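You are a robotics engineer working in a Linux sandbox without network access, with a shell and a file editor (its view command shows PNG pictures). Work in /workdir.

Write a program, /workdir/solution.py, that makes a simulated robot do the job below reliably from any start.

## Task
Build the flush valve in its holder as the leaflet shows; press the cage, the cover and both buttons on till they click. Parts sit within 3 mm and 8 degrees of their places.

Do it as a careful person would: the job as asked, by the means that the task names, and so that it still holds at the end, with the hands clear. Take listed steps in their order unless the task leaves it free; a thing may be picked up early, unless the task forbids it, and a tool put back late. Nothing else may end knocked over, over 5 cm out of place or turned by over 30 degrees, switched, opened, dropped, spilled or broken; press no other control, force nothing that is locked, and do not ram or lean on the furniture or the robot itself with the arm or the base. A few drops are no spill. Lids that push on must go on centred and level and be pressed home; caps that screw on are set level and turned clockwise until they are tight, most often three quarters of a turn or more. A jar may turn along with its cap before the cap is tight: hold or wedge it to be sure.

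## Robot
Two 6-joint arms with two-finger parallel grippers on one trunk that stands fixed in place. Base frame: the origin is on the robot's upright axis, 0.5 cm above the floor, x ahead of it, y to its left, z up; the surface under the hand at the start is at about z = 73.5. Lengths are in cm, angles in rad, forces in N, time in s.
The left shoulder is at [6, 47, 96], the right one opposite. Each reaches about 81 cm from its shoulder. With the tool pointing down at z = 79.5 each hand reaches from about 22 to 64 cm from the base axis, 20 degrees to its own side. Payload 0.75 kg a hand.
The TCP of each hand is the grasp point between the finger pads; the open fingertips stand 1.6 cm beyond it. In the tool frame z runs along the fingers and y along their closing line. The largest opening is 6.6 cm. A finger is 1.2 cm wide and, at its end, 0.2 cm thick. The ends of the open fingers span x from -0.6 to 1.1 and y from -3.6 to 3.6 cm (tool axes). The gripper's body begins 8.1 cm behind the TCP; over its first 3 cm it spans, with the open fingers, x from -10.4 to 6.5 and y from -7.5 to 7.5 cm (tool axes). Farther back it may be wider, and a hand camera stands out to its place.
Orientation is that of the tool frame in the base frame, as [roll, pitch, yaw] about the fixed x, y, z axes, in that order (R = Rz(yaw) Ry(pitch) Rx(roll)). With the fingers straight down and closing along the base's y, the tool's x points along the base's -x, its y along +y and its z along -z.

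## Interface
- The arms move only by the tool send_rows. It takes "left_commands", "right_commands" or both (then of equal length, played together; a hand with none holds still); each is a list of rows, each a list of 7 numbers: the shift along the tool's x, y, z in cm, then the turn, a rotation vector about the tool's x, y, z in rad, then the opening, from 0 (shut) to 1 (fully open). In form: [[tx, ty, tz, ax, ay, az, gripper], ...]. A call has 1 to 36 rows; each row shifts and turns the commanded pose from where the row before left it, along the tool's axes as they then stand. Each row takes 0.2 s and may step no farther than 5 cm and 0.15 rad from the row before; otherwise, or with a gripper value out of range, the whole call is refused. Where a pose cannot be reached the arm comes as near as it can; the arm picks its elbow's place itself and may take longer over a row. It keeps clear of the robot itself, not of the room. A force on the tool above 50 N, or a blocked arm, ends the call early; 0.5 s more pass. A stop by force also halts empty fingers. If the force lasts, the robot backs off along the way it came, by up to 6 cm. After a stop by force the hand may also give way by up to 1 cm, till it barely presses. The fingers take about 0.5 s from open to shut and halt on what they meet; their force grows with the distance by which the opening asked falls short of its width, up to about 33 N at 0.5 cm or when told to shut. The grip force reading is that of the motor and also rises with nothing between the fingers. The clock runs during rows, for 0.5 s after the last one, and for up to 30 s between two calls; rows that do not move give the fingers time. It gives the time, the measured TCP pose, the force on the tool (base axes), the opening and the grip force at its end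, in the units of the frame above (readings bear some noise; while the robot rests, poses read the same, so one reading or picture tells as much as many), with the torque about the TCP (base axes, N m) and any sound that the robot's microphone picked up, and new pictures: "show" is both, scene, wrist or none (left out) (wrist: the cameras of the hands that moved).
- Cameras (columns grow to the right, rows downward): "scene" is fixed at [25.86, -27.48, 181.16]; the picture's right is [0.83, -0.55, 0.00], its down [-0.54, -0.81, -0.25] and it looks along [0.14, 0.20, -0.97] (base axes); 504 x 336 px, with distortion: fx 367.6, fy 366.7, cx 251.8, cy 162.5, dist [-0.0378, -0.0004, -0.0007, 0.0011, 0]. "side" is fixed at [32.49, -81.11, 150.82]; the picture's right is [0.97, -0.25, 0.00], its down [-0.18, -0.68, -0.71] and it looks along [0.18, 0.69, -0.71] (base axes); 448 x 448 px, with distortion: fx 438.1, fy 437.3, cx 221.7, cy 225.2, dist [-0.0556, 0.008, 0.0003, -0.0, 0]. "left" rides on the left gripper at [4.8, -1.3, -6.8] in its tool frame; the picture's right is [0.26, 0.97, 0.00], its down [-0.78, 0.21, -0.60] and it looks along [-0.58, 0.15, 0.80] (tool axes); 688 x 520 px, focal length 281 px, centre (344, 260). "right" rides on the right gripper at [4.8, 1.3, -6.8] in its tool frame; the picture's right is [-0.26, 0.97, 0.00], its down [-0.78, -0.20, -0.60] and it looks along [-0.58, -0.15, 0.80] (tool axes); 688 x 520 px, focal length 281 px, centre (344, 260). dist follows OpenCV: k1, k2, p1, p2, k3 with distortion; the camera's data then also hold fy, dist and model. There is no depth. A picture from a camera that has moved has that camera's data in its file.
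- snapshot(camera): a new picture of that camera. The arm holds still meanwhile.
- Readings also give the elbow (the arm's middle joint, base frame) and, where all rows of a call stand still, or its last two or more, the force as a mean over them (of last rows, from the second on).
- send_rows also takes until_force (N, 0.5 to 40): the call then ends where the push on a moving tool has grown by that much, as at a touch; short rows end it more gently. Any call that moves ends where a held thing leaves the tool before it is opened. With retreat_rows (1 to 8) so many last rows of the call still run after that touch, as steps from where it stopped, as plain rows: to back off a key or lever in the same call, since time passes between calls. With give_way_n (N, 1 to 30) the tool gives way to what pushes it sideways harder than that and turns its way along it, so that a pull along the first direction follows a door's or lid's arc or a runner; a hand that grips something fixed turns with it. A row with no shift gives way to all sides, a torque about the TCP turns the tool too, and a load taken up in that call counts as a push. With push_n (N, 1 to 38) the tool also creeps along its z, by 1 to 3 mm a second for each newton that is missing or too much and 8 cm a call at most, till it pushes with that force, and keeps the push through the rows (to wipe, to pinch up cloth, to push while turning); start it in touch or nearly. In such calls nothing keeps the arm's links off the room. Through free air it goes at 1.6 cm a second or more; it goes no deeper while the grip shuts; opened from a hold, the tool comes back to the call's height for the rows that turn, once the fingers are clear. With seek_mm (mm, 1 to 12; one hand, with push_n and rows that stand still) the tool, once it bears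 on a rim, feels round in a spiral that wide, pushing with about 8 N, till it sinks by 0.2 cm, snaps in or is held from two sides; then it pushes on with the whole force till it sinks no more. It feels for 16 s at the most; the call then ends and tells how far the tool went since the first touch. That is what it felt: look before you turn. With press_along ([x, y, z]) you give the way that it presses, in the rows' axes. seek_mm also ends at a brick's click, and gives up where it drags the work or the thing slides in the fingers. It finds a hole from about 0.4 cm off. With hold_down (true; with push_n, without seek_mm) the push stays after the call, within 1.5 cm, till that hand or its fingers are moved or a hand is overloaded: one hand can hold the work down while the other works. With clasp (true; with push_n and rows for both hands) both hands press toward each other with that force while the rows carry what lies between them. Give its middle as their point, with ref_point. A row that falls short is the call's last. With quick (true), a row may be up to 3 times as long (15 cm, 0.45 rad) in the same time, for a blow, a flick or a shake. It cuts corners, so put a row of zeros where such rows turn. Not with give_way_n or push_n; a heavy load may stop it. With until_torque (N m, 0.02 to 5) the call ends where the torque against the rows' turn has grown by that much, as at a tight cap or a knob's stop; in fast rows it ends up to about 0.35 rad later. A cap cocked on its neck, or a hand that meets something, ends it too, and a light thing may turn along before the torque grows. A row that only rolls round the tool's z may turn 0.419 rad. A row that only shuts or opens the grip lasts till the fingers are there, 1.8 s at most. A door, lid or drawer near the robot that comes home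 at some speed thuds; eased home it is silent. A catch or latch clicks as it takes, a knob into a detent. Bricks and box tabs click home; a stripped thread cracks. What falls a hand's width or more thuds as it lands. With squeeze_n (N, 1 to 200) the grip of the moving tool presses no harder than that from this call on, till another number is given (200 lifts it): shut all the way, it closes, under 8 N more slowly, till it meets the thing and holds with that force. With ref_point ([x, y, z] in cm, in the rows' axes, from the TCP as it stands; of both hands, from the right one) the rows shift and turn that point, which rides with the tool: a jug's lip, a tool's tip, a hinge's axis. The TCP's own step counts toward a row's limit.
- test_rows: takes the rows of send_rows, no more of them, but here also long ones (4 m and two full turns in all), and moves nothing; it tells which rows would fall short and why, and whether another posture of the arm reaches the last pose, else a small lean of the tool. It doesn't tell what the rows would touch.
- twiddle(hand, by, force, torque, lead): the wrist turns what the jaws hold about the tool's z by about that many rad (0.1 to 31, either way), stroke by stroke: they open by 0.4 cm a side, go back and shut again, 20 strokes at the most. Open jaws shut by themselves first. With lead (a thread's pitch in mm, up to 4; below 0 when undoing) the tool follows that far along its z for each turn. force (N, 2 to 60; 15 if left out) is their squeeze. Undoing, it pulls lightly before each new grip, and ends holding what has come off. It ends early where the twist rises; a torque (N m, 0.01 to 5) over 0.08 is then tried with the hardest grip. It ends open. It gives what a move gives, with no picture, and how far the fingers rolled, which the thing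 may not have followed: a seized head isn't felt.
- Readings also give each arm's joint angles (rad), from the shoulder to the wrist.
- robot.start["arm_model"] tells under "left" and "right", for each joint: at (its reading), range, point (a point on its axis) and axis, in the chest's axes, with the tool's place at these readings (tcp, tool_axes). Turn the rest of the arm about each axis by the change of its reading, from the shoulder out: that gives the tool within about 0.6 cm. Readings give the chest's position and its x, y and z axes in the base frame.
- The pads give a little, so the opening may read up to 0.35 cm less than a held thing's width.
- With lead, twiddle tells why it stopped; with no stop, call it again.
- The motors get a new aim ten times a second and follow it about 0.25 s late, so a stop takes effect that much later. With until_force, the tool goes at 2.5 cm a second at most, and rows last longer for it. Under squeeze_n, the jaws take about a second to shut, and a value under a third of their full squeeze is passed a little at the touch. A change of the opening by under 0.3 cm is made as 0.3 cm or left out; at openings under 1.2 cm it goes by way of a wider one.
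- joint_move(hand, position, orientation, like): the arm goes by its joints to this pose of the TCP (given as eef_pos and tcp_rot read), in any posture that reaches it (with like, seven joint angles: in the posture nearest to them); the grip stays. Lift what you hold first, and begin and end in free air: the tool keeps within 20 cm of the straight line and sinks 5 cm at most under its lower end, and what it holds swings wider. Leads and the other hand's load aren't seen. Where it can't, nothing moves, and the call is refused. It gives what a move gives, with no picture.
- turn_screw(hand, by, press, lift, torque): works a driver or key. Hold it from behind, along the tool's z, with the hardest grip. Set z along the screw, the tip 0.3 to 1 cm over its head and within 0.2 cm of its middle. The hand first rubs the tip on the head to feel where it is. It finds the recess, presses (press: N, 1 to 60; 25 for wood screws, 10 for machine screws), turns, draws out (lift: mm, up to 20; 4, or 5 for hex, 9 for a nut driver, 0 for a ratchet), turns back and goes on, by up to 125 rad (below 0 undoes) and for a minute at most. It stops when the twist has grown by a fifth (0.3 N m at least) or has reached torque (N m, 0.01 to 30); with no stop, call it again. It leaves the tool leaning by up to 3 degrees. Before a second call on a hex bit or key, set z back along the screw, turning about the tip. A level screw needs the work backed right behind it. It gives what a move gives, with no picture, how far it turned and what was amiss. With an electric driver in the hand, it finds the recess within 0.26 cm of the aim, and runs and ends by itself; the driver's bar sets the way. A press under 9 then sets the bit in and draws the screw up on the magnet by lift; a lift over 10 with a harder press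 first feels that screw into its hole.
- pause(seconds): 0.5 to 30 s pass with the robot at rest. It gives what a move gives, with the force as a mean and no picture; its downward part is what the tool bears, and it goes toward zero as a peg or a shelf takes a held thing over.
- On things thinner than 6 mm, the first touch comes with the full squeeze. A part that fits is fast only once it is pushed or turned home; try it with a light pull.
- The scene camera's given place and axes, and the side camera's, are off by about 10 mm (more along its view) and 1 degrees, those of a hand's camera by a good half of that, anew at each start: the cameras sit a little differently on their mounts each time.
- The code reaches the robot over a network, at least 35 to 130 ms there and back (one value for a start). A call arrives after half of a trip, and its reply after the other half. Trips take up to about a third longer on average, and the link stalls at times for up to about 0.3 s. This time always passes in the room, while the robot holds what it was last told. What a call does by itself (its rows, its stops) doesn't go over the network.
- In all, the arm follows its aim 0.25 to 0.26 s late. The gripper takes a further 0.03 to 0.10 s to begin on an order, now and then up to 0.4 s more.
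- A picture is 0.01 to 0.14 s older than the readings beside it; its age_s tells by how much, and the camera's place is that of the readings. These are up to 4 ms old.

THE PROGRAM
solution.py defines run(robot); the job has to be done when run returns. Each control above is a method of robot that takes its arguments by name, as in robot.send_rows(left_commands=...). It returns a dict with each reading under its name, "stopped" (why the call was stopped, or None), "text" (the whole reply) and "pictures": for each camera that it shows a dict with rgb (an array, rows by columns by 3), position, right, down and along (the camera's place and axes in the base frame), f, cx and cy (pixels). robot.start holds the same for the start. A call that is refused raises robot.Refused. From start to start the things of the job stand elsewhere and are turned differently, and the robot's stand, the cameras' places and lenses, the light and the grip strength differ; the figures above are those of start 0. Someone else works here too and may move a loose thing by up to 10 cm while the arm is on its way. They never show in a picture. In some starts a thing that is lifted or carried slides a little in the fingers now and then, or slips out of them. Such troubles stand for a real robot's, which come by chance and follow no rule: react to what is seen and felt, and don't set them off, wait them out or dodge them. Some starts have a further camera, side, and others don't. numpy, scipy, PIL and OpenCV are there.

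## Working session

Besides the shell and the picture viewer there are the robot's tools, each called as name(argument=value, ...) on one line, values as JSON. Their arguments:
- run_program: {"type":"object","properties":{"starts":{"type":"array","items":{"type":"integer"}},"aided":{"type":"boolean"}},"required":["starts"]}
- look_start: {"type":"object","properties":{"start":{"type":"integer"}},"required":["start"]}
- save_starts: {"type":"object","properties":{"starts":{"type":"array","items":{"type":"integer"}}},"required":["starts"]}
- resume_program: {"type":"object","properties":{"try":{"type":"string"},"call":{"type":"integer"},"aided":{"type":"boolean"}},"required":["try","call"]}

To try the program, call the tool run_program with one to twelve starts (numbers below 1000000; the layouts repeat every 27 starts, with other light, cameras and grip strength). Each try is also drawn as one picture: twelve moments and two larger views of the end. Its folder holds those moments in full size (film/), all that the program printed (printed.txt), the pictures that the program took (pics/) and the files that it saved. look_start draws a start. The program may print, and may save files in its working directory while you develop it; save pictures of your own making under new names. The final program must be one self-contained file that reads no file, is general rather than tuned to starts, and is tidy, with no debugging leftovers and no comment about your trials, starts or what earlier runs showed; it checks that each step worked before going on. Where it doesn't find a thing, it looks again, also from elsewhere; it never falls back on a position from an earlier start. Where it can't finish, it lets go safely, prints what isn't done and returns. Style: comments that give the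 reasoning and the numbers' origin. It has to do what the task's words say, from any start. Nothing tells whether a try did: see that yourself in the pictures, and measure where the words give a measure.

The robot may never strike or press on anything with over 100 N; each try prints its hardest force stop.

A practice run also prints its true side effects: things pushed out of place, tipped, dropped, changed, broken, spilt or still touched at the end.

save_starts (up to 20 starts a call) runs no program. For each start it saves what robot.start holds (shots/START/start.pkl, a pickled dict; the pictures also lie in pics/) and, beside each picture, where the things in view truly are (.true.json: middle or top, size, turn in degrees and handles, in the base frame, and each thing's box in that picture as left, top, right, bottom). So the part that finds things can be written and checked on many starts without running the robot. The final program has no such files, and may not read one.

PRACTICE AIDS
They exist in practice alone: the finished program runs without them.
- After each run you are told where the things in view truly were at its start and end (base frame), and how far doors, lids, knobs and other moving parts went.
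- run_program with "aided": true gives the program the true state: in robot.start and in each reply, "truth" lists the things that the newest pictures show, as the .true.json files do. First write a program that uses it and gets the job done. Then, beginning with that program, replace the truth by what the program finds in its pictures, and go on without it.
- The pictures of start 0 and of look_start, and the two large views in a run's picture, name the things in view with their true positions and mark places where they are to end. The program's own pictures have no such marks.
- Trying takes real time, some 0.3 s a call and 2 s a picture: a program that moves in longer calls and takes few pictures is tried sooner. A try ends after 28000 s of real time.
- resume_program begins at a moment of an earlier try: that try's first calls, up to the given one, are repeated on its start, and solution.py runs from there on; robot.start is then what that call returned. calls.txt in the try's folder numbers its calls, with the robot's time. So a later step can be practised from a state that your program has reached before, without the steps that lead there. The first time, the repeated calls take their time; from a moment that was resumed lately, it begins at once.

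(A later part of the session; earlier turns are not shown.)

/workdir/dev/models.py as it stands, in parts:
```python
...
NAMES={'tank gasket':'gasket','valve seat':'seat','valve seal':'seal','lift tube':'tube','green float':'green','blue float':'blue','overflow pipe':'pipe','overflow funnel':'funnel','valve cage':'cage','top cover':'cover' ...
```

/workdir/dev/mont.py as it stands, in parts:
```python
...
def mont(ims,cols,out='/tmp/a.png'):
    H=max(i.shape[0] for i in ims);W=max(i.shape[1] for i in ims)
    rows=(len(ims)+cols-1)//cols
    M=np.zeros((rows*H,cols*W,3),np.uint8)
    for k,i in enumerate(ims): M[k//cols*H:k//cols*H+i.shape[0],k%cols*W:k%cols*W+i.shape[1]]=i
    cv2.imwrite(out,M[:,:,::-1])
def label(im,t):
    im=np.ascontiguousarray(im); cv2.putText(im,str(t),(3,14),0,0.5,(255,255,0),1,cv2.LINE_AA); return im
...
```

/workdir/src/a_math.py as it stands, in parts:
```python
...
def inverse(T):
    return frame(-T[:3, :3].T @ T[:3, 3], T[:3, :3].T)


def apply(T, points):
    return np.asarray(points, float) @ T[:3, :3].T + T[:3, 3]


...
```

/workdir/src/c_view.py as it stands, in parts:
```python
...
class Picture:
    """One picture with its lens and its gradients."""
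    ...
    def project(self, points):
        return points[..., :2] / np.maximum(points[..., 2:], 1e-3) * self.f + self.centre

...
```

```bash
cd /workdir && cat dev/ba.py dev/bafit.py dev/ba3.py dev/fing.py dev/kin1.py dev/stiff.py dev/mont.py
```

```text
import sys; sys.path[:0]=['/workdir/dev','/workdir/src']
import inspect,json,os,time
from mont import *
from models import *
from c_view import *
np.set_printoptions(precision=2,suppress=True,linewidth=170)
BACK=(125,102,82)
def finger(side,gap):
    v=block((-1.5,1.5),(0,3.2),(-4,1.6),(-.5,.5),(0,.25))*[1,side,1]
    v2=block((-2,3.2),(0,3.2),(-8,-3.5),(-1.5,2.5),(0,3.2))*[1,side,1]
    return Shape((22,22,22),[],[v,v2])
def defaults(): return {n:{k:v.default for k,v in inspect.signature(f).parameters.items()} for n,f in MODELS.items()}
def truth_pose(t,shape,s):
    R=rot_z(t['yaw']*DEG)
    return frame(np.array(t['centre'])-R@shape.middle*s,R)
def tool(r,h): return frame(r[h+'_eef_pos'],Rotation.from_euler('xyz',r[h+'_tcp_rot']).as_matrix())
def overlay(pic,es,S=400,pad=15):
    P=np.concatenate([e.pixel for e in es]); lo=P.min(0)-pad;hi=P.max(0)+pad;c=(lo+hi)/2;k=S/(hi-lo).max()
    A=np.array([[k,0,S/2-k*c[0]],[0,k,S/2-k*c[1]]])
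    im=cv2.warpAffine((255*(pic.rgb/255)**0.7).astype(np.uint8),A,(S,S),flags=cv2.INTER_CUBIC)
    for p in P@A[:,:2].T+A[:,2]: cv2.circle(im,tuple((p*16).astype(int)),14,(255,255,0),-1,cv2.LINE_AA,4)
    return im
def adj(T):
    R=T[:3,:3];p=T[:3,3];A=np.zeros((6,6));A[:3,:3]=A[3:,3:]=R;A[:3,3:]=np.cross(p,R.T).T;return A
from ba import *
import scipy.sparse as sp
def adjust(par,poses,V,pics,mask,S,spans,free,cam_sd=(.15,.4*DEG),pose_sd={},fixed=(),par_sd=.15,poses0=None):
    poses0=poses0 or {n:T.copy() for n,T in poses.items()}; par0={n:dict(p) for n,p in par.items()}
    keys=[(n,k) for n in free for k in par[n] if (n,k) not in fixed]
    names=list(poses); o1=6*len(V); o2=o1+6*len(names); N=o2+len(keys)
    for span in spans:
        shapes={n:MODELS[n](**par[n]) for n in par}
        var={}
        for n,k in keys:
            for e in (1e-4,-1e-4):
                s=MODELS[n](**dict(par[n],**{k:par[n][k]+e}))
                if len(s.creases)==len(shapes[n].creases) and len(s.walls)==len(shapes[n].walls): var[n,k]=(s,e);break
        H=np.zeros((N,N));g=np.zeros(N);stat={}
        for iv,v in enumerate(V):
            pic=pics[iv];C=v['C']
            sol={n:(shapes[n],inverse(C)@poses[n],S) for n in v['names']}
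            for n in sol:
                T=sol[n][1]
                if T[2,3]<0 or T[2,3]>45: continue
                e=Edges(pic,sol[n],list(sol.values()),C[2,:3],BACK)
                if len(e.pixel)<10: continue
                way,w=e.match(pic,e.pixel,span)
                ok=mask[v['h']][e.pixel[:,1].astype(int),e.pixel[:,0].astype(int)]
                stat.setdefault(n,[]).extend(np.abs(way[(w>.5)&(ok>0)]))
                w=w*ok*e.weight*min(1,(14/T[2,3])**2)/(1+(way/(span/3))**2)
                J=np.einsum('ij,ijk->ik',e.normal,pixel_motion(pic,T,e.local*S))
                cols=list(range(6*iv,6*iv+6))+list(range(o1+6*names.index(n),o1+6*names.index(n)+6));Js=[-J@adj(inverse(T)),J]
                eye=inverse(T)[:3,3]/S
                for ik,(m,k) in enumerate(keys):
                    if m==n and (m,k) in var and T[2,3]<22:
                        s,eps=var[m,k];cols.append(o2+ik);Js.append(np.sum(J[:,:3]*(s.edges(eye)[0][e.index]-e.local)*S/eps,1)[:,None])
                J=np.hstack(Js);H[np.ix_(cols,cols)]+=J.T@(J*w[:,None]);g[cols]+=J.T@(w*way)
            sd=np.repeat(cam_sd,3);ix=np.arange(6*iv,6*iv+6);H[ix,ix]+=10/sd**2;g[ix]+=10*offset(C,v['C0'])/sd**2
        for j,n in enumerate(names):
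            sd=np.array(pose_sd.get(n,[.03,.03,.01,.001,.001,.01]));ix=np.arange(o1+6*j,o1+6*j+6);H[ix,ix]+=10/sd**2;g[ix]+=10*offset(poses[n],poses0[n])/sd**2
        for j,(n,k) in enumerate(keys): H[o2+j,o2+j]+=10/par_sd**2;g[o2+j]+=10*(par0[n][k]-par[n][k])/par_sd**2
        d=np.linalg.solve(H,g)
        for iv,v in enumerate(V): v['C']=v['C']@nudge(d[6*iv:6*iv+6])
        for j,n in enumerate(names): poses[n]=poses[n]@nudge(d[o1+6*j:o1+6*j+6])
        for j,(n,k) in enumerate(keys): par[n][k]+=d[o2+j]
    print({n:round(float(np.median(s)),2) for n,s in stat.items() if len(s)})
def show(par,poses,V,pics,S,ids,size=400,cols=4,name=None):
    shapes={n:MODELS[n](**par[n]) for n in par};ims=[]
    for v,pic in zip(V,pics):
        if v['i'] in ids:
            C=v['C'];sol={n:(shapes[n],inverse(C)@poses[n],S) for n in v['names']}
            ims.append(overlay(pic,[Edges(pic,sol[name or NAMES.get(v['tag'],'holder')],list(sol.values()),C[2,:3],BACK)],size,10))
    mont(ims,cols)
def report(par):
    for n in par: print(n,' '.join(f'{k}={v:.2f}' for k,v in par[n].items()))
if __name__=='__main__':
    L=pickle.load(open('runs/004_start10/log.pkl','rb'));mask=pickle.load(open('/tmp/mask.pkl','rb'))
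    par,poses,V=pickle.load(open('/tmp/ba1.pkl','rb'));S=1.034
    pics=[Picture(L[v['i']][1]['pictures'][v['h']]) for v in V];print([round(p.grain,1) for p in pics[::8]])
    p0={n:T.copy() for n,T in poses.items()}
    sd={'holder':[3,3,.01,.001,.001,.5],'cage':[.1,.1,.1,.3,.3,.5],'seat':[.1,.1,.01,.001,.001,.02],'cover':[.1,.1,.01,.01,.01,.02]}
    adjust(par,poses,V,pics,mask,S,[20,20,15,15,12,12],[],(.02,.05*DEG),sd,poses0=p0)
    adjust(par,poses,V,pics,mask,S,[15,15,12,12,10,10,8,8],['holder','cage'],(.02,.05*DEG),sd,poses0=p0)
    adjust(par,poses,V,pics,mask,S,[8,8,6,6,5,5,4,4,3,3,2,2],list(par),pose_sd=sd,poses0=p0)
    pickle.dump((par,poses,V),open('/tmp/ba2.pkl','wb'));report(par)
    show(par,poses,V,pics,S,(17,20,23,28,35,39,52,54,59,61,68,71))
from bafit import *
L=pickle.load(open('runs/004_start10/log.pkl','rb'));mask=pickle.load(open('/tmp/mask.pkl','rb'))
par,poses,V=pickle.load(open('/tmp/ba2.pkl','rb'));S=1.034
_,p0,_=pickle.load(open('/tmp/ba1.pkl','rb'))
pics=[Picture(L[v['i']][1]['pictures'][v['h']]) for v in V]
d=defaults();par['cage']=d['cage']
par['seat'].update(z4=2.1,z5=4.6,z6=2.4,b0=2.1,b1=3.0,z3=3.2,z1=2.1,c=.15,s1=2.4)
par['holder'].update(x0=-4.9,x1=9.6,t=.4,w=4.5,rr=3.1,d=.2)
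par['seal'].update(c=.12,rh=.8);par['green']['c']=par['blue']['c']=.1
def score(n,T,p):
    s=MODELS[n](**p);t=0
    for v,pic in zip(V,pics):
        if NAMES.get(v['tag'],v['tag'])==n:
            so=(s,inverse(v['C'])@T,S);e=Edges(pic,so,[so],v['C'][2,:3],BACK,150);way,w=e.match(pic,e.pixel,4);t+=np.mean(w*np.exp(-(way/4)**2))
    return t
def cg(a,b): R=rot_z(a*DEG)@rot_y(np.pi/2)@rot_z(b*DEG); return frame(np.array([62.6,-12.7,76.92])-R[:,2]*4.54*S,R)
best=max((score('cage',cg(a,b),par['cage']),a,b) for a in range(190,240,3) for b in range(0,90,8));print(best)
poses['cage']=p0['cage']=cg(*best[1:])
sd={'holder':[3,3,.01,.001,.001,.5],'cage':[.1,.1,.1,.3,.3,.5],'seat':[.1,.1,.01,.001,.001,.02],'cover':[.1,.1,.01,.01,.01,.02]}
adjust(par,poses,V,pics,mask,S,[15,12,12,10,10,8,8,6],['holder','cage','seat'],pose_sd=sd,poses0=p0,par_sd=.3,fixed=[('holder','rr'),('holder','d'),('seat','c')])
adjust(par,poses,V,pics,mask,S,[5,5,4,4,3,3,3,2,2,2,2],list(par),(.5,1*DEG),pose_sd=sd,poses0=p0)
pickle.dump((par,poses,V),open('/tmp/ba3.pkl','wb'));report(par)
show(par,poses,V,pics,S,(17,20,21,39,52,49,68,71))
from bafit import *
import models
def finger(side,t0=-.13,t1=.87,th=.17,w=1.5,by=.35,ty=0.04,oy=2.8,wo=.9,zt=1.6):
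    v=np.array([(t0-w,by,-4.5),(t1+wo,by,-4.5),(t1+wo,oy,-4.5),(t0-w,oy,-4.5),(t0,ty,zt),(t1,ty,zt),(t1,th,zt),(t0,th,zt)])
    return Shape((25,25,25),[],[v*[1,side,1]],.12)
def knuckle(side):
    return Shape((25,25,25),[],[block((-1.8,2.5),(.6,2.8),(-8,-4),(-1.1,1.85),(.4,2.8))*[1,side,1],block((-1.1,1.8),(.5,2.8),(-4,-2.6),(-.8,1.5),(.5,1.4))*[1,side,1]])
L=pickle.load(open('runs/004_start10/log.pkl','rb'))
G=[]
for h,ids,m in(('left',(1,2,3,4),[.19,-.24,-1.45,.04*DEG,.77*DEG,0]),('right',(7,8,9,10),[-.56,.1,.47,-.72*DEG,-.08*DEG,.1*DEG])):
    ps=[(Picture(L[i][1]['pictures'][h]),L[i][1][h+'_finger_gap']) for i in ids]
    M=inverse(tool(L[ids[0]][1],h))@ps[0][0].given@nudge(np.array(m));u=adj(inverse(M))[:,5]
    G.append(dict(ps=ps,M0=M,M=M,P=np.diag(np.repeat([.03,.05*DEG],3))**2+np.outer(u,u)*(1*DEG)**2))
for s in range(14):
    d=pickle.load(open(f'shots/{s}/start.pkl','rb'))
    for h in('left','right'):
        p=Picture(d['pictures'][h]);M=inverse(tool(d,h))@p.given;G.append(dict(ps=[(p,6.6)],M0=M,M=M,P=np.diag([.35,.35,.8,.6*DEG,.6*DEG,.6*DEG])**2))
par={k:v.default for k,v in list(inspect.signature(finger).parameters.items())[1:]};keys=[k for k in par if k!='zt']
def edges(g,pic,gap):
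    C=g['M'];sol=[(f,inverse(C)@frame((0,s*gap/2,0)),1) for s in(1,-1) for f in(finger(s,**par),knuckle(s))]
    return [(s,sol[k][1],Edges(pic,sol[k],sol,-C[2,:3],BACK)) for s,k in((1,0),(-1,2))]
def fit(G,spans,free=True):
  for span in spans:
    N=6*len(G)+len(keys);H=np.zeros((N,N));b=np.zeros(N);res=[]
    for i,g in enumerate(G):
        ix=np.arange(6*i,6*i+6);cols=np.r_[ix,6*len(G):N]
        for pic,gap in g['ps']:
            for s,T,e in edges(g,pic,gap):
                way,w=e.match(pic,e.pixel,span);w=w*e.weight/(1+(way/(span/3))**2)*(e.either_way<.5)*(e.local[:,2]>-4.4+1.6*(e.local[:,1]>1));res+=list(np.abs(way[w>.1]))
                J=np.einsum('ij,ijk->ik',e.normal,pixel_motion(pic,T,e.local));Js=[-J@adj(inverse(T))]
                for k in keys: Js.append(np.sum(J[:,:3]*(finger(s,**dict(par,**{k:par[k]+1e-7})).points[e.index]-e.local)/1e-7,1)[:,None]*free)
                J=np.hstack(Js);H[np.ix_(cols,cols)]+=J.T@(J*w[:,None]);b[cols]+=J.T@(w*way)
        W=np.linalg.inv(g['P'])*span**2;H[np.ix_(ix,ix)]+=W;b[ix]+=W@offset(g['M'],g['M0'])
    H[np.arange(6*len(G),N),np.arange(6*len(G),N)]+=100
    d=np.linalg.solve(H,b)
    for i,g in enumerate(G): g['M']=g['M']@nudge(d[6*i:6*i+6])
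    for j,k in enumerate(keys): par[k]+=d[6*len(G)+j]
  print(np.median(res),{k:round(float(v),3) for k,v in par.items()})
fit(G[:2],[30,30,20,20,12,12,8,8,4,4,3,3])
print([offset(g['M0'],g['M'])/np.repeat([1,DEG],3) for g in G[:2]])
fit(G[2:],[60,60,40,30,20,12,8,4],False)
fit(G,[4,3,3,2,2])
D=np.array([offset(g['M0'],g['M'])/np.repeat([1,DEG],3) for g in G]);print(D[:2],D[2:].mean(0),D[2:].std(0),np.abs(D[2:]).max(0))
ims=[]
for g,k in((G[0],0),(G[0],3),(G[1],2),(G[7],0)):
    pic,gap=g['ps'][k];C=g['M'];sol=[(knuckle(s),inverse(C)@frame((0,s*gap/2,0)),1) for s in(1,-1)]
    ims.append(overlay(pic,[e for s,T,e in edges(g,pic,gap)]+[Edges(pic,s,sol,-C[2,:3],BACK,60) for s in sol],640)[130:510])
mont(ims,2)
from bafit import *
import x_base as xb
from scipy.optimize import least_squares
L=pickle.load(open('runs/004_start10/log.pkl','rb'));mask=pickle.load(open('/tmp/mask.pkl','rb'))
par,poses,V=pickle.load(open('/tmp/ba3.pkl','rb'));S=1.034
shapes={n:MODELS[n](**par[n]) for n in par}
def grav(q):
    def U(q):
        B=rot_z(q[0]);F=B@rot_y(q[1]+q[2]);R=F@rot_z(q[3])@rot_y(q[4])@rot_z(q[5])
        e=.3058*np.cos(q[1]+xb.A1);w=e+.3*F[2,2]
        return 9.81*(.8*.65*e+.73*(e+.18*F[2,2])+.85*(w+.105*R[2,2]-.015*R[2,0]))
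    return -np.array([(U(q+1e-5*e)-U(q))/1e-5 for e in np.eye(6)])
for v in V:
    h=v['h'];pic=Picture(L[v['i']][1]['pictures'][h]);C=v['C'];H=np.zeros((6,6))
    sol={n:(shapes[n],inverse(C)@poses[n],S) for n in v['names']}
    for n in sol:
        T=sol[n][1]
        if T[2,3]<0 or T[2,3]>45: continue
        e=Edges(pic,sol[n],list(sol.values()),C[2,:3],BACK)
        if len(e.pixel)<10: continue
        way,w=e.match(pic,e.pixel,2);w=w*mask[h][e.pixel[:,1].astype(int),e.pixel[:,0].astype(int)]*e.weight*min(1,(14/T[2,3])**2)
        J=np.einsum('ij,ijk->ik',e.normal,pixel_motion(pic,T,e.local*S))@adj(inverse(T));H+=J.T@(J*w[:,None])/2
    v['cov']=np.linalg.inv(H+np.eye(6)*1e-3); v['tau']=grav(v['q']); v['lag']=xb.ik(h,*L[v['i']][2][h])-v['q']
for h in ('left','right'):
    W=[v for v in V if v['h']==h and v['tag'] not in('start','')]
    for v in W: v['W']=np.linalg.cholesky(np.linalg.inv(v['cov']+np.diag(np.repeat([.03,.1*DEG],3))**2)).T
    for use in ([1,0,0,0],[1,0,0,1],[1,1,0,0],[1,1,0,1],[1,1,1,1]):
        sd=np.r_[[.05]*6,1,1,1,.02,.02,.02,np.array([0,.005,.005,.03,.03,.1])*use[1],np.array([.01]*6)*use[2],np.array([.5,.5,.5,.01,.01,0])*use[3]]
        def res(y):
            x=y*sd
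            return np.array([offset(frame(xb.SH[h])@nudge(x[24:])@frame(-xb.SH[h])@frame(*xb.fk(h,v['q']+x[:6]+x[12:18]*v['tau']+x[18:24]*np.r_[np.sign(v['lag'][0]),np.tanh(v['tau'][1:]/.02)]))@v['M']@nudge(x[6:12]),v['C']) for v in W])
        f=lambda y: np.concatenate([v['W']@r for v,r in zip(W,res(y))]+[y])
        o=least_squares(f,np.zeros(len(sd)),loss='soft_l1');x=o.x*sd;r=res(o.x)
        print(h,use,round(o.cost),'rms',np.median(np.abs(r),0)*1.48/np.repeat([1,DEG],3))
        print('   off',x[:6]/DEG,'mount',x[6:9],x[9:12]/DEG,'comp',x[12:18]/DEG,'lash',x[18:24]/DEG,'base',x[24:27],x[27:]/DEG)
    lag=np.array([v['lag'] for v in W])/DEG;tau=np.array([v['tau'] for v in W])
    print('lag pct',np.percentile(lag,[0,15,50,85,100],axis=0),'tau',np.percentile(tau,[0,50,100],axis=0),sep='\n')
from ba import *
import x_base as xb
def jac(h,q):
    p,R=xb.fk(h,q);J=np.zeros((6,6))
    for j in range(6):
        p2,R2=xb.fk(h,q+1e-6*np.eye(6)[j]);J[:3,j]=(p2-p)/1e-6/100;J[3:,j]=rotvec_of(R2@R.T)/1e-6
    return J
def grav(q):
    def U(q):
        B=rot_z(q[0]);F=B@rot_y(q[1]+q[2]);R=F@rot_z(q[3])@rot_y(q[4])@rot_z(q[5])
        e=.3058*np.cos(q[1]+xb.A1);w=e+.3*F[2,2]
        return 9.81*(.8*.65*e+.73*(e+.18*F[2,2])+.85*(w+.105*R[2,2]-.015*R[2,0]))
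    return -np.array([(U(q+1e-5*e)-U(q))/1e-5 for e in np.eye(6)])
import pickle,sys,cv2,numpy as np
def mont(ims,cols,out='/tmp/a.png'):
    H=max(i.shape[0] for i in ims);W=max(i.shape[1] for i in ims)
    rows=(len(ims)+cols-1)//cols
    M=np.zeros((rows*H,cols*W,3),np.uint8)
    for k,i in enumerate(ims): M[k//cols*H:k//cols*H+i.shape[0],k%cols*W:k%cols*W+i.shape[1]]=i
    cv2.imwrite(out,M[:,:,::-1])
def label(im,t):
    im=np.ascontiguousarray(im); cv2.putText(im,str(t),(3,14),0,0.5,(255,255,0),1,cv2.LINE_AA); return im
def plot(series,W=400,H=260,title=''):
    im=np.full((H,W,3),255,np.uint8);A=np.concatenate([np.c_[x,y] for x,y in series]);lo=A.min(0);hi=A.max(0)+1e-9
    f=lambda P:((P-lo)/(hi-lo)*[W-50,-(H-40)]+[40,H-20]).astype(int)
    z=f(np.zeros(2));cv2.line(im,(0,z[1]),(W,z[1]),(200,200,200));cv2.line(im,(z[0],0),(z[0],H),(200,200,200))
    for (x,y),c in zip(series,[(200,0,0),(0,150,0),(0,0,220),(200,120,0),(150,0,150),(0,150,150)]*9):
        P=f(np.c_[x,y]);cv2.polylines(im,[P],False,c,1,cv2.LINE_AA)
        for p in P: cv2.circle(im,tuple(p),2,c,-1)
    for t,p in((f'{hi[1]:.2f} {title}',(0,14)),(f'{lo[1]:.2f}',(0,H-22)),(f'{lo[0]:.2f}',(35,H-4)),(f'{hi[0]:.2f}',(W-50,H-4))): cv2.putText(im,t,p,0,.45,(0,0,0),1,cv2.LINE_AA)
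    return im
```

View /workdir/pics/leaflet.png

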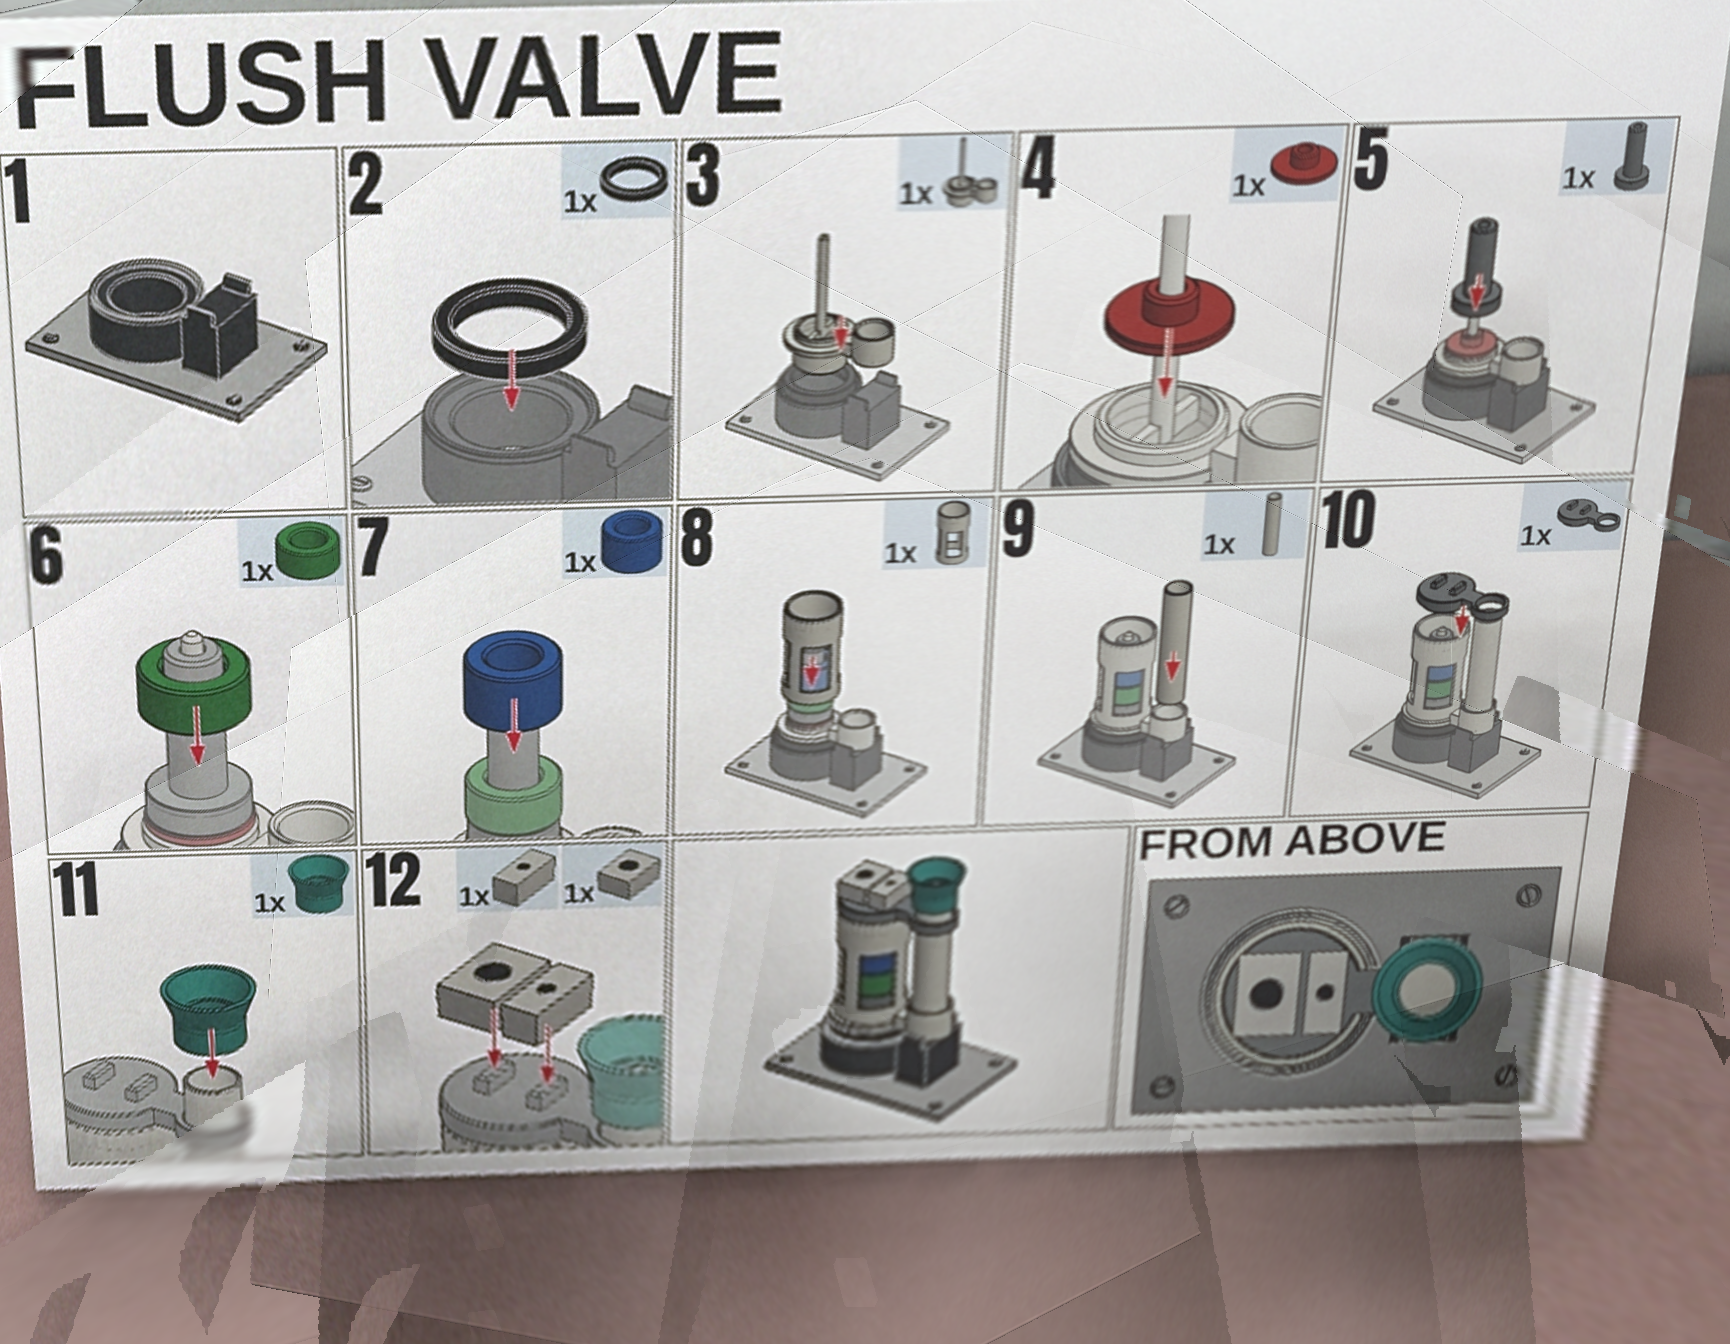

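View /workdir/start0/pics/000_scene.png

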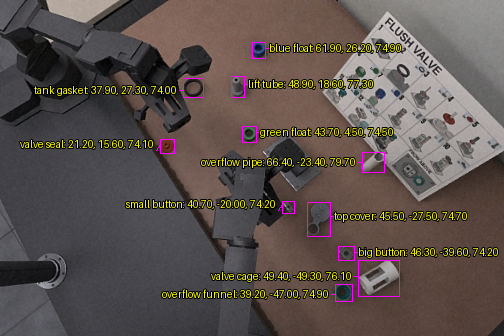

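```bash
cd /workdir && cat > /tmp/l.py <<'E'
import sys; sys.path[:0]=['/workdir/dev','/workdir/src']
from ba import *
import glob
ims=[]
for s in range(14):
    d=pickle.load(open(f'shots/{s}/start.pkl','rb'));tr={}
    for f in glob.glob(f'shots/{s}/pics/*.true.json'):
        j=json.load(open(f))
        for t in (j if isinstance(j,list) else j['things']): tr[t['name']]=t
    print(s,'side' in d['pictures'],np.round(d['pictures']['scene']['position']),' '.join(f"{NAMES.get(n,n)}({t['centre'][0]:.0f},{t['centre'][1]:.0f})" for n,t in tr.items()))
    if s in (1,2,3,4,5,6): ims.append(d['pictures']['scene']['rgb'])
mont(ims,3)
d=pickle.load(open(f'shots/3/start.pkl','rb'))
mont([d['pictures'][k]['rgb'] for k in ('left','right')],2,'/tmp/b.png')
E
python3 /tmp/l.py
```

```text
0 True [ 26. -27. 181.] gasket(38,27) seat(34,-11) seal(21,16) tube(49,19) green(44,4) blue(62,26) pipe(66,-23) funnel(39,-47) cage(49,-49) cover(46,-28) big(46,-40) small(41,-20)
1 True [ 29. -24. 180.] gasket(31,3) seat(44,18) seal(35,40) tube(55,20) green(33,-8) blue(48,32) pipe(44,-27) funnel(48,-19) cage(57,-1) cover(62,-14) big(53,-40) small(56,-28)
2 True [  6. -27. 215.] gasket(31,-5) seat(34,14) seal(57,-5) tube(44,5) green(39,-11) blue(55,6) pipe(49,-30) funnel(55,-28) cage(58,-40) cover(53,-18) big(65,-48) small(34,-35) valve leaflet(79,-17)
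3 True [ 13. -19. 215.] gasket(58,19) seat(35,4) seal(56,-10) tube(51,32) green(57,45) blue(48,46) pipe(46,-11) funnel(34,-22) cage(63,3) cover(61,-35) big(41,-8) small(64,-5)
4 True [ 21.   0. 191.] gasket(27,20) seat(39,16) seal(52,43) tube(64,22) green(56,22) blue(34,1) pipe(48,-25) funnel(54,-50) cage(56,-18) cover(35,-9) big(46,-13) small(36,-20)
5 True [ 22.  26. 188.] gasket(57,22) seat(32,39) seal(56,52) tube(50,30) green(58,7) blue(40,25) pipe(66,-12) funnel(50,-33) cage(49,-14) cover(25,-1) big(46,-4) small(64,-4)
6 True [ 24.   6. 183.] gasket(52,11) seat(43,30) seal(60,33) tube(42,1) green(58,-22) blue(67,30) pipe(47,-35) funnel(33,-22) cage(64,-33) cover(27,-32) big(45,-44) small(39,-16)
7 True [ 22.  12. 187.] gasket(28,4) seat(48,28) seal(42,-14) tube(37,42) green(67,28) blue(37,10) pipe(49,-12) funnel(54,-41) cage(58,-10) cover(31,-28) big(39,-1) small(48,-17)
8 True [ 28. -14. 188.] gasket(31,-2) seat(42,4) seal(44,29) tube(50,26) green(57,20) blue(70,34) pipe(47,-28) funnel(64,-5) cage(58,-16) cover(64,-39) big(43,-15) small(39,-8)
9 True [ 27.  -3. 178.] gasket(34,2) seat(40,18) seal(61,11) tube(54,32) green(65,41) blue(63,25) pipe(52,-23) funnel(27,-12) cage(53,-14) cover(45,-14) big(44,8) small(62,-11) valve leaflet(80,0)
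10 True [ 46.  -5. 179.] gasket(53,18) seat(34,15) seal(63,36) tube(50,29) green(36,5) blue(40,27) pipe(45,-25) funnel(59,1) cage(63,-13) cover(53,-27) big(48,-13) small(54,-14)
11 True [ 27.   5. 186.] gasket(35,3) seat(57,28) seal(67,11) tube(46,29) green(60,42) blue(44,39) pipe(58,-12) funnel(54,-6) cage(44,-10) cover(48,-20) big(59,-18) small(68,-35)
12 True [ 18.  29. 175.] gasket(35,35) seat(45,16) seal(65,9) tube(52,40) green(44,-0) blue(48,25) pipe(62,-14) funnel(38,-15) cage(34,6) cover(51,-20) big(54,-32) small(60,-31)
13 True [ 23.  20. 175.] gasket(54,19) seat(40,38) seal(36,22) tube(60,6) green(65,33) blue(64,20) pipe(42,-17) funnel(48,-28) cage(56,-3) cover(32,6) big(60,-17) small(29,-5)
```

View /tmp/a.png

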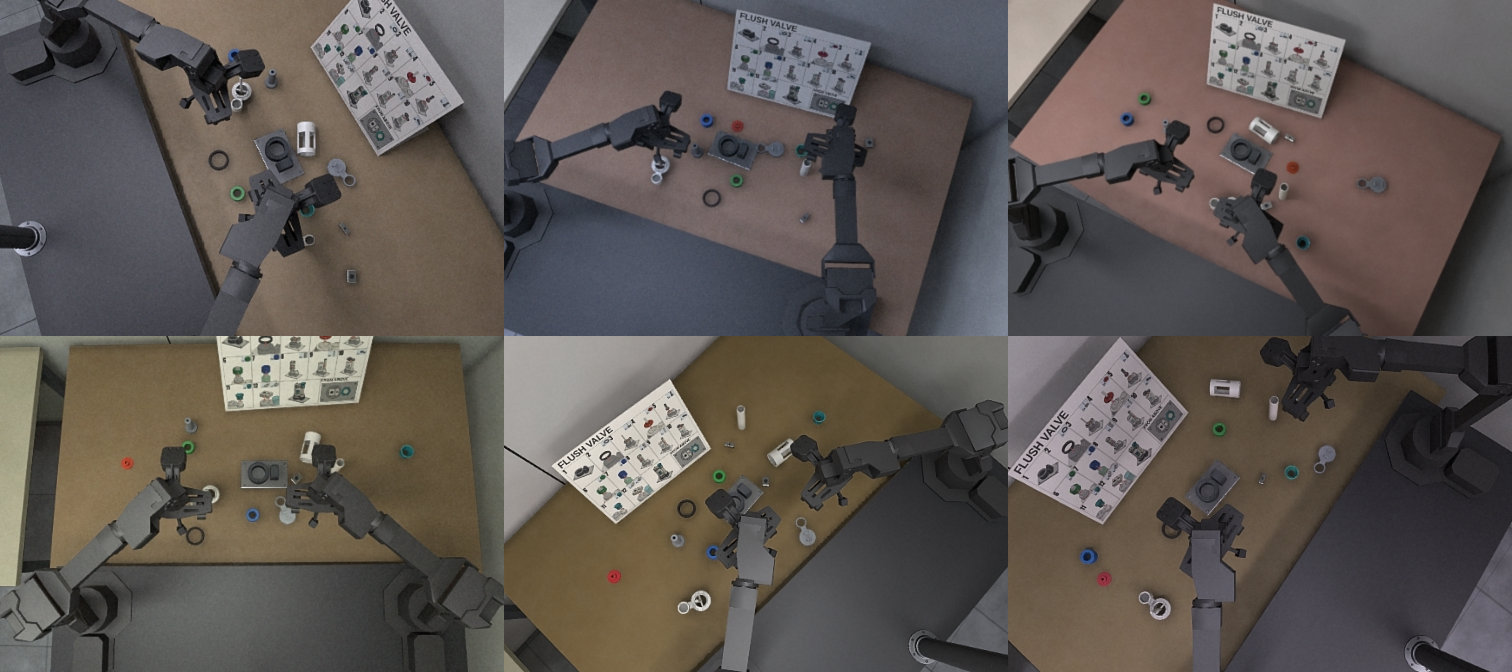

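View /tmp/b.png

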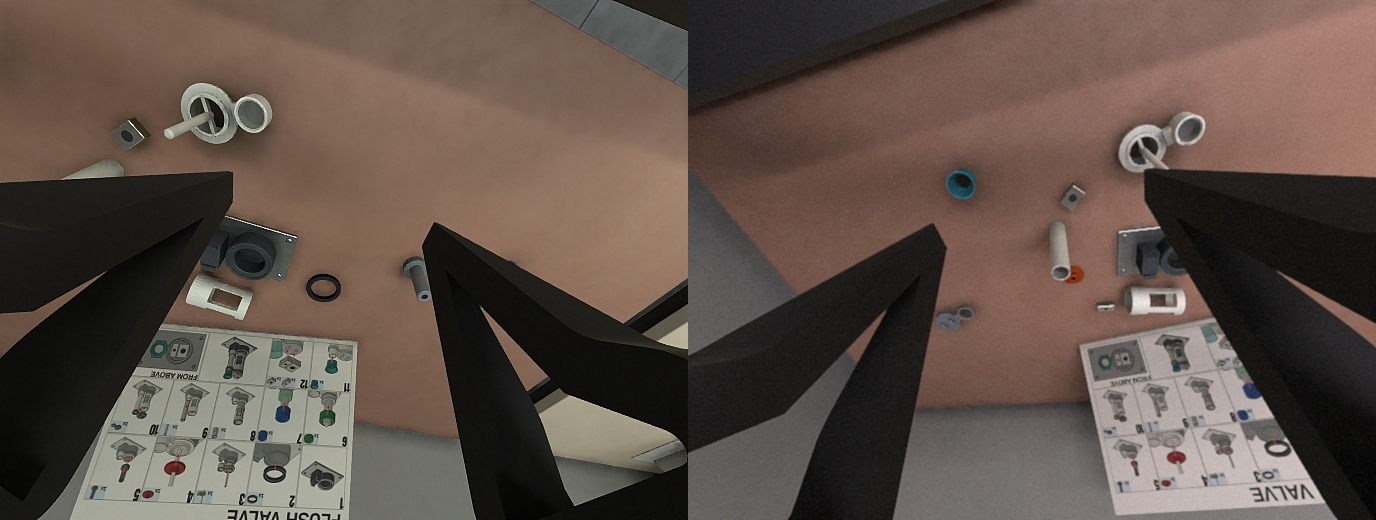

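```bash
cd /workdir && cat > /tmp/l.py <<'E'
import sys; sys.path[:0]=['/workdir/dev','/workdir/src']
from bafit import *
L=pickle.load(open('runs/004_start10/log.pkl','rb'));mask=pickle.load(open('dev/mask.pkl','rb'))
par,poses,V=pickle.load(open('dev/ba3.pkl','rb'));S=1.034
print([(v['i'],v['tag'],v['h'][0]) for v in V])
ims=[]
for v in V:
    n=NAMES.get(v['tag'],v['tag'])
    if n in('seat','cover','funnel'):
        pic=Picture(L[v['i']][1]['pictures'][v['h']]);s=MODELS[n](**par[n]);P=pic.project(apply(inverse(v['C'])@poses[n],s.points[s.points[:,2]<5]*S))
        lo=P.min(0)-5;hi=P.max(0)+5;c=(lo+hi)/2;k=380/(hi-lo).max()
        ims.append(label(cv2.warpAffine(pic.rgb,np.array([[k,0,190-k*c[0]],[0,k,190-k*c[1]]]),(380,380),flags=cv2.INTER_CUBIC),v['i']))
mont(ims,4)
E
python3 /tmp/l.py
```

```text
[(0, 'start', 'r'), (0, 'start', 'l'), (1, '', 'l'), (7, '', 'r'), (14, 'tank gasket', 'l'), (15, 'tank gasket', 'l'), (16, 'tank gasket', 'l'), (17, 'valve seat', 'l'), (18, 'valve seat', 'l'), (19, 'valve seat', 'l'), (20, 'valve seat', 'l'), (21, 'valve seat', 'l'), (22, 'valve seat', 'l'), (23, 'valve seal', 'l'), (24, 'valve seal', 'l'), (25, 'valve seal', 'l'), (26, 'lift tube', 'l'), (27, 'lift tube', 'l'), (28, 'lift tube', 'l'), (29, 'green float', 'l'), (30, 'green float', 'l'), (31, 'green float', 'l'), (32, 'blue float', 'l'), (33, 'blue float', 'l'), (34, 'blue float', 'l'), (35, 'overflow funnel', 'l'), (36, 'overflow funnel', 'l'), (37, 'overflow funnel', 'l'), (38, 'holder', 'l'), (39, 'holder', 'l'), (40, 'holder', 'l'), (41, 'holder', 'l'), (42, 'holder', 'l'), (43, 'holder', 'l'), (45, 'overflow pipe', 'r'), (46, 'overflow pipe', 'r'), (47, 'overflow pipe', 'r'), (48, 'valve cage', 'r'), (49, 'valve cage', 'r'), (50, 'valve cage', 'r'), (51, 'valve cage',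 'r'), (52, 'valve cage', 'r'), (53, 'valve cage', 'r'), (54, 'top cover', 'r'), (55, 'top cover', 'r'), (56, 'top cover', 'r'), (57, 'top cover', 'r'), (58, 'top cover', 'r'), (59, 'top cover', 'r'), (60, 'big button', 'r'), (61, 'big button', 'r'), (62, 'big button', 'r'), (63, 'small button', 'r'), (64, 'small button', 'r'), (65, 'small button', 'r'), (66, 'holder', 'r'), (67, 'holder', 'r'), (68, 'holder', 'r'), (69, 'holder', 'r'), (70, 'holder', 'r'), (71, 'holder', 'r')]
```

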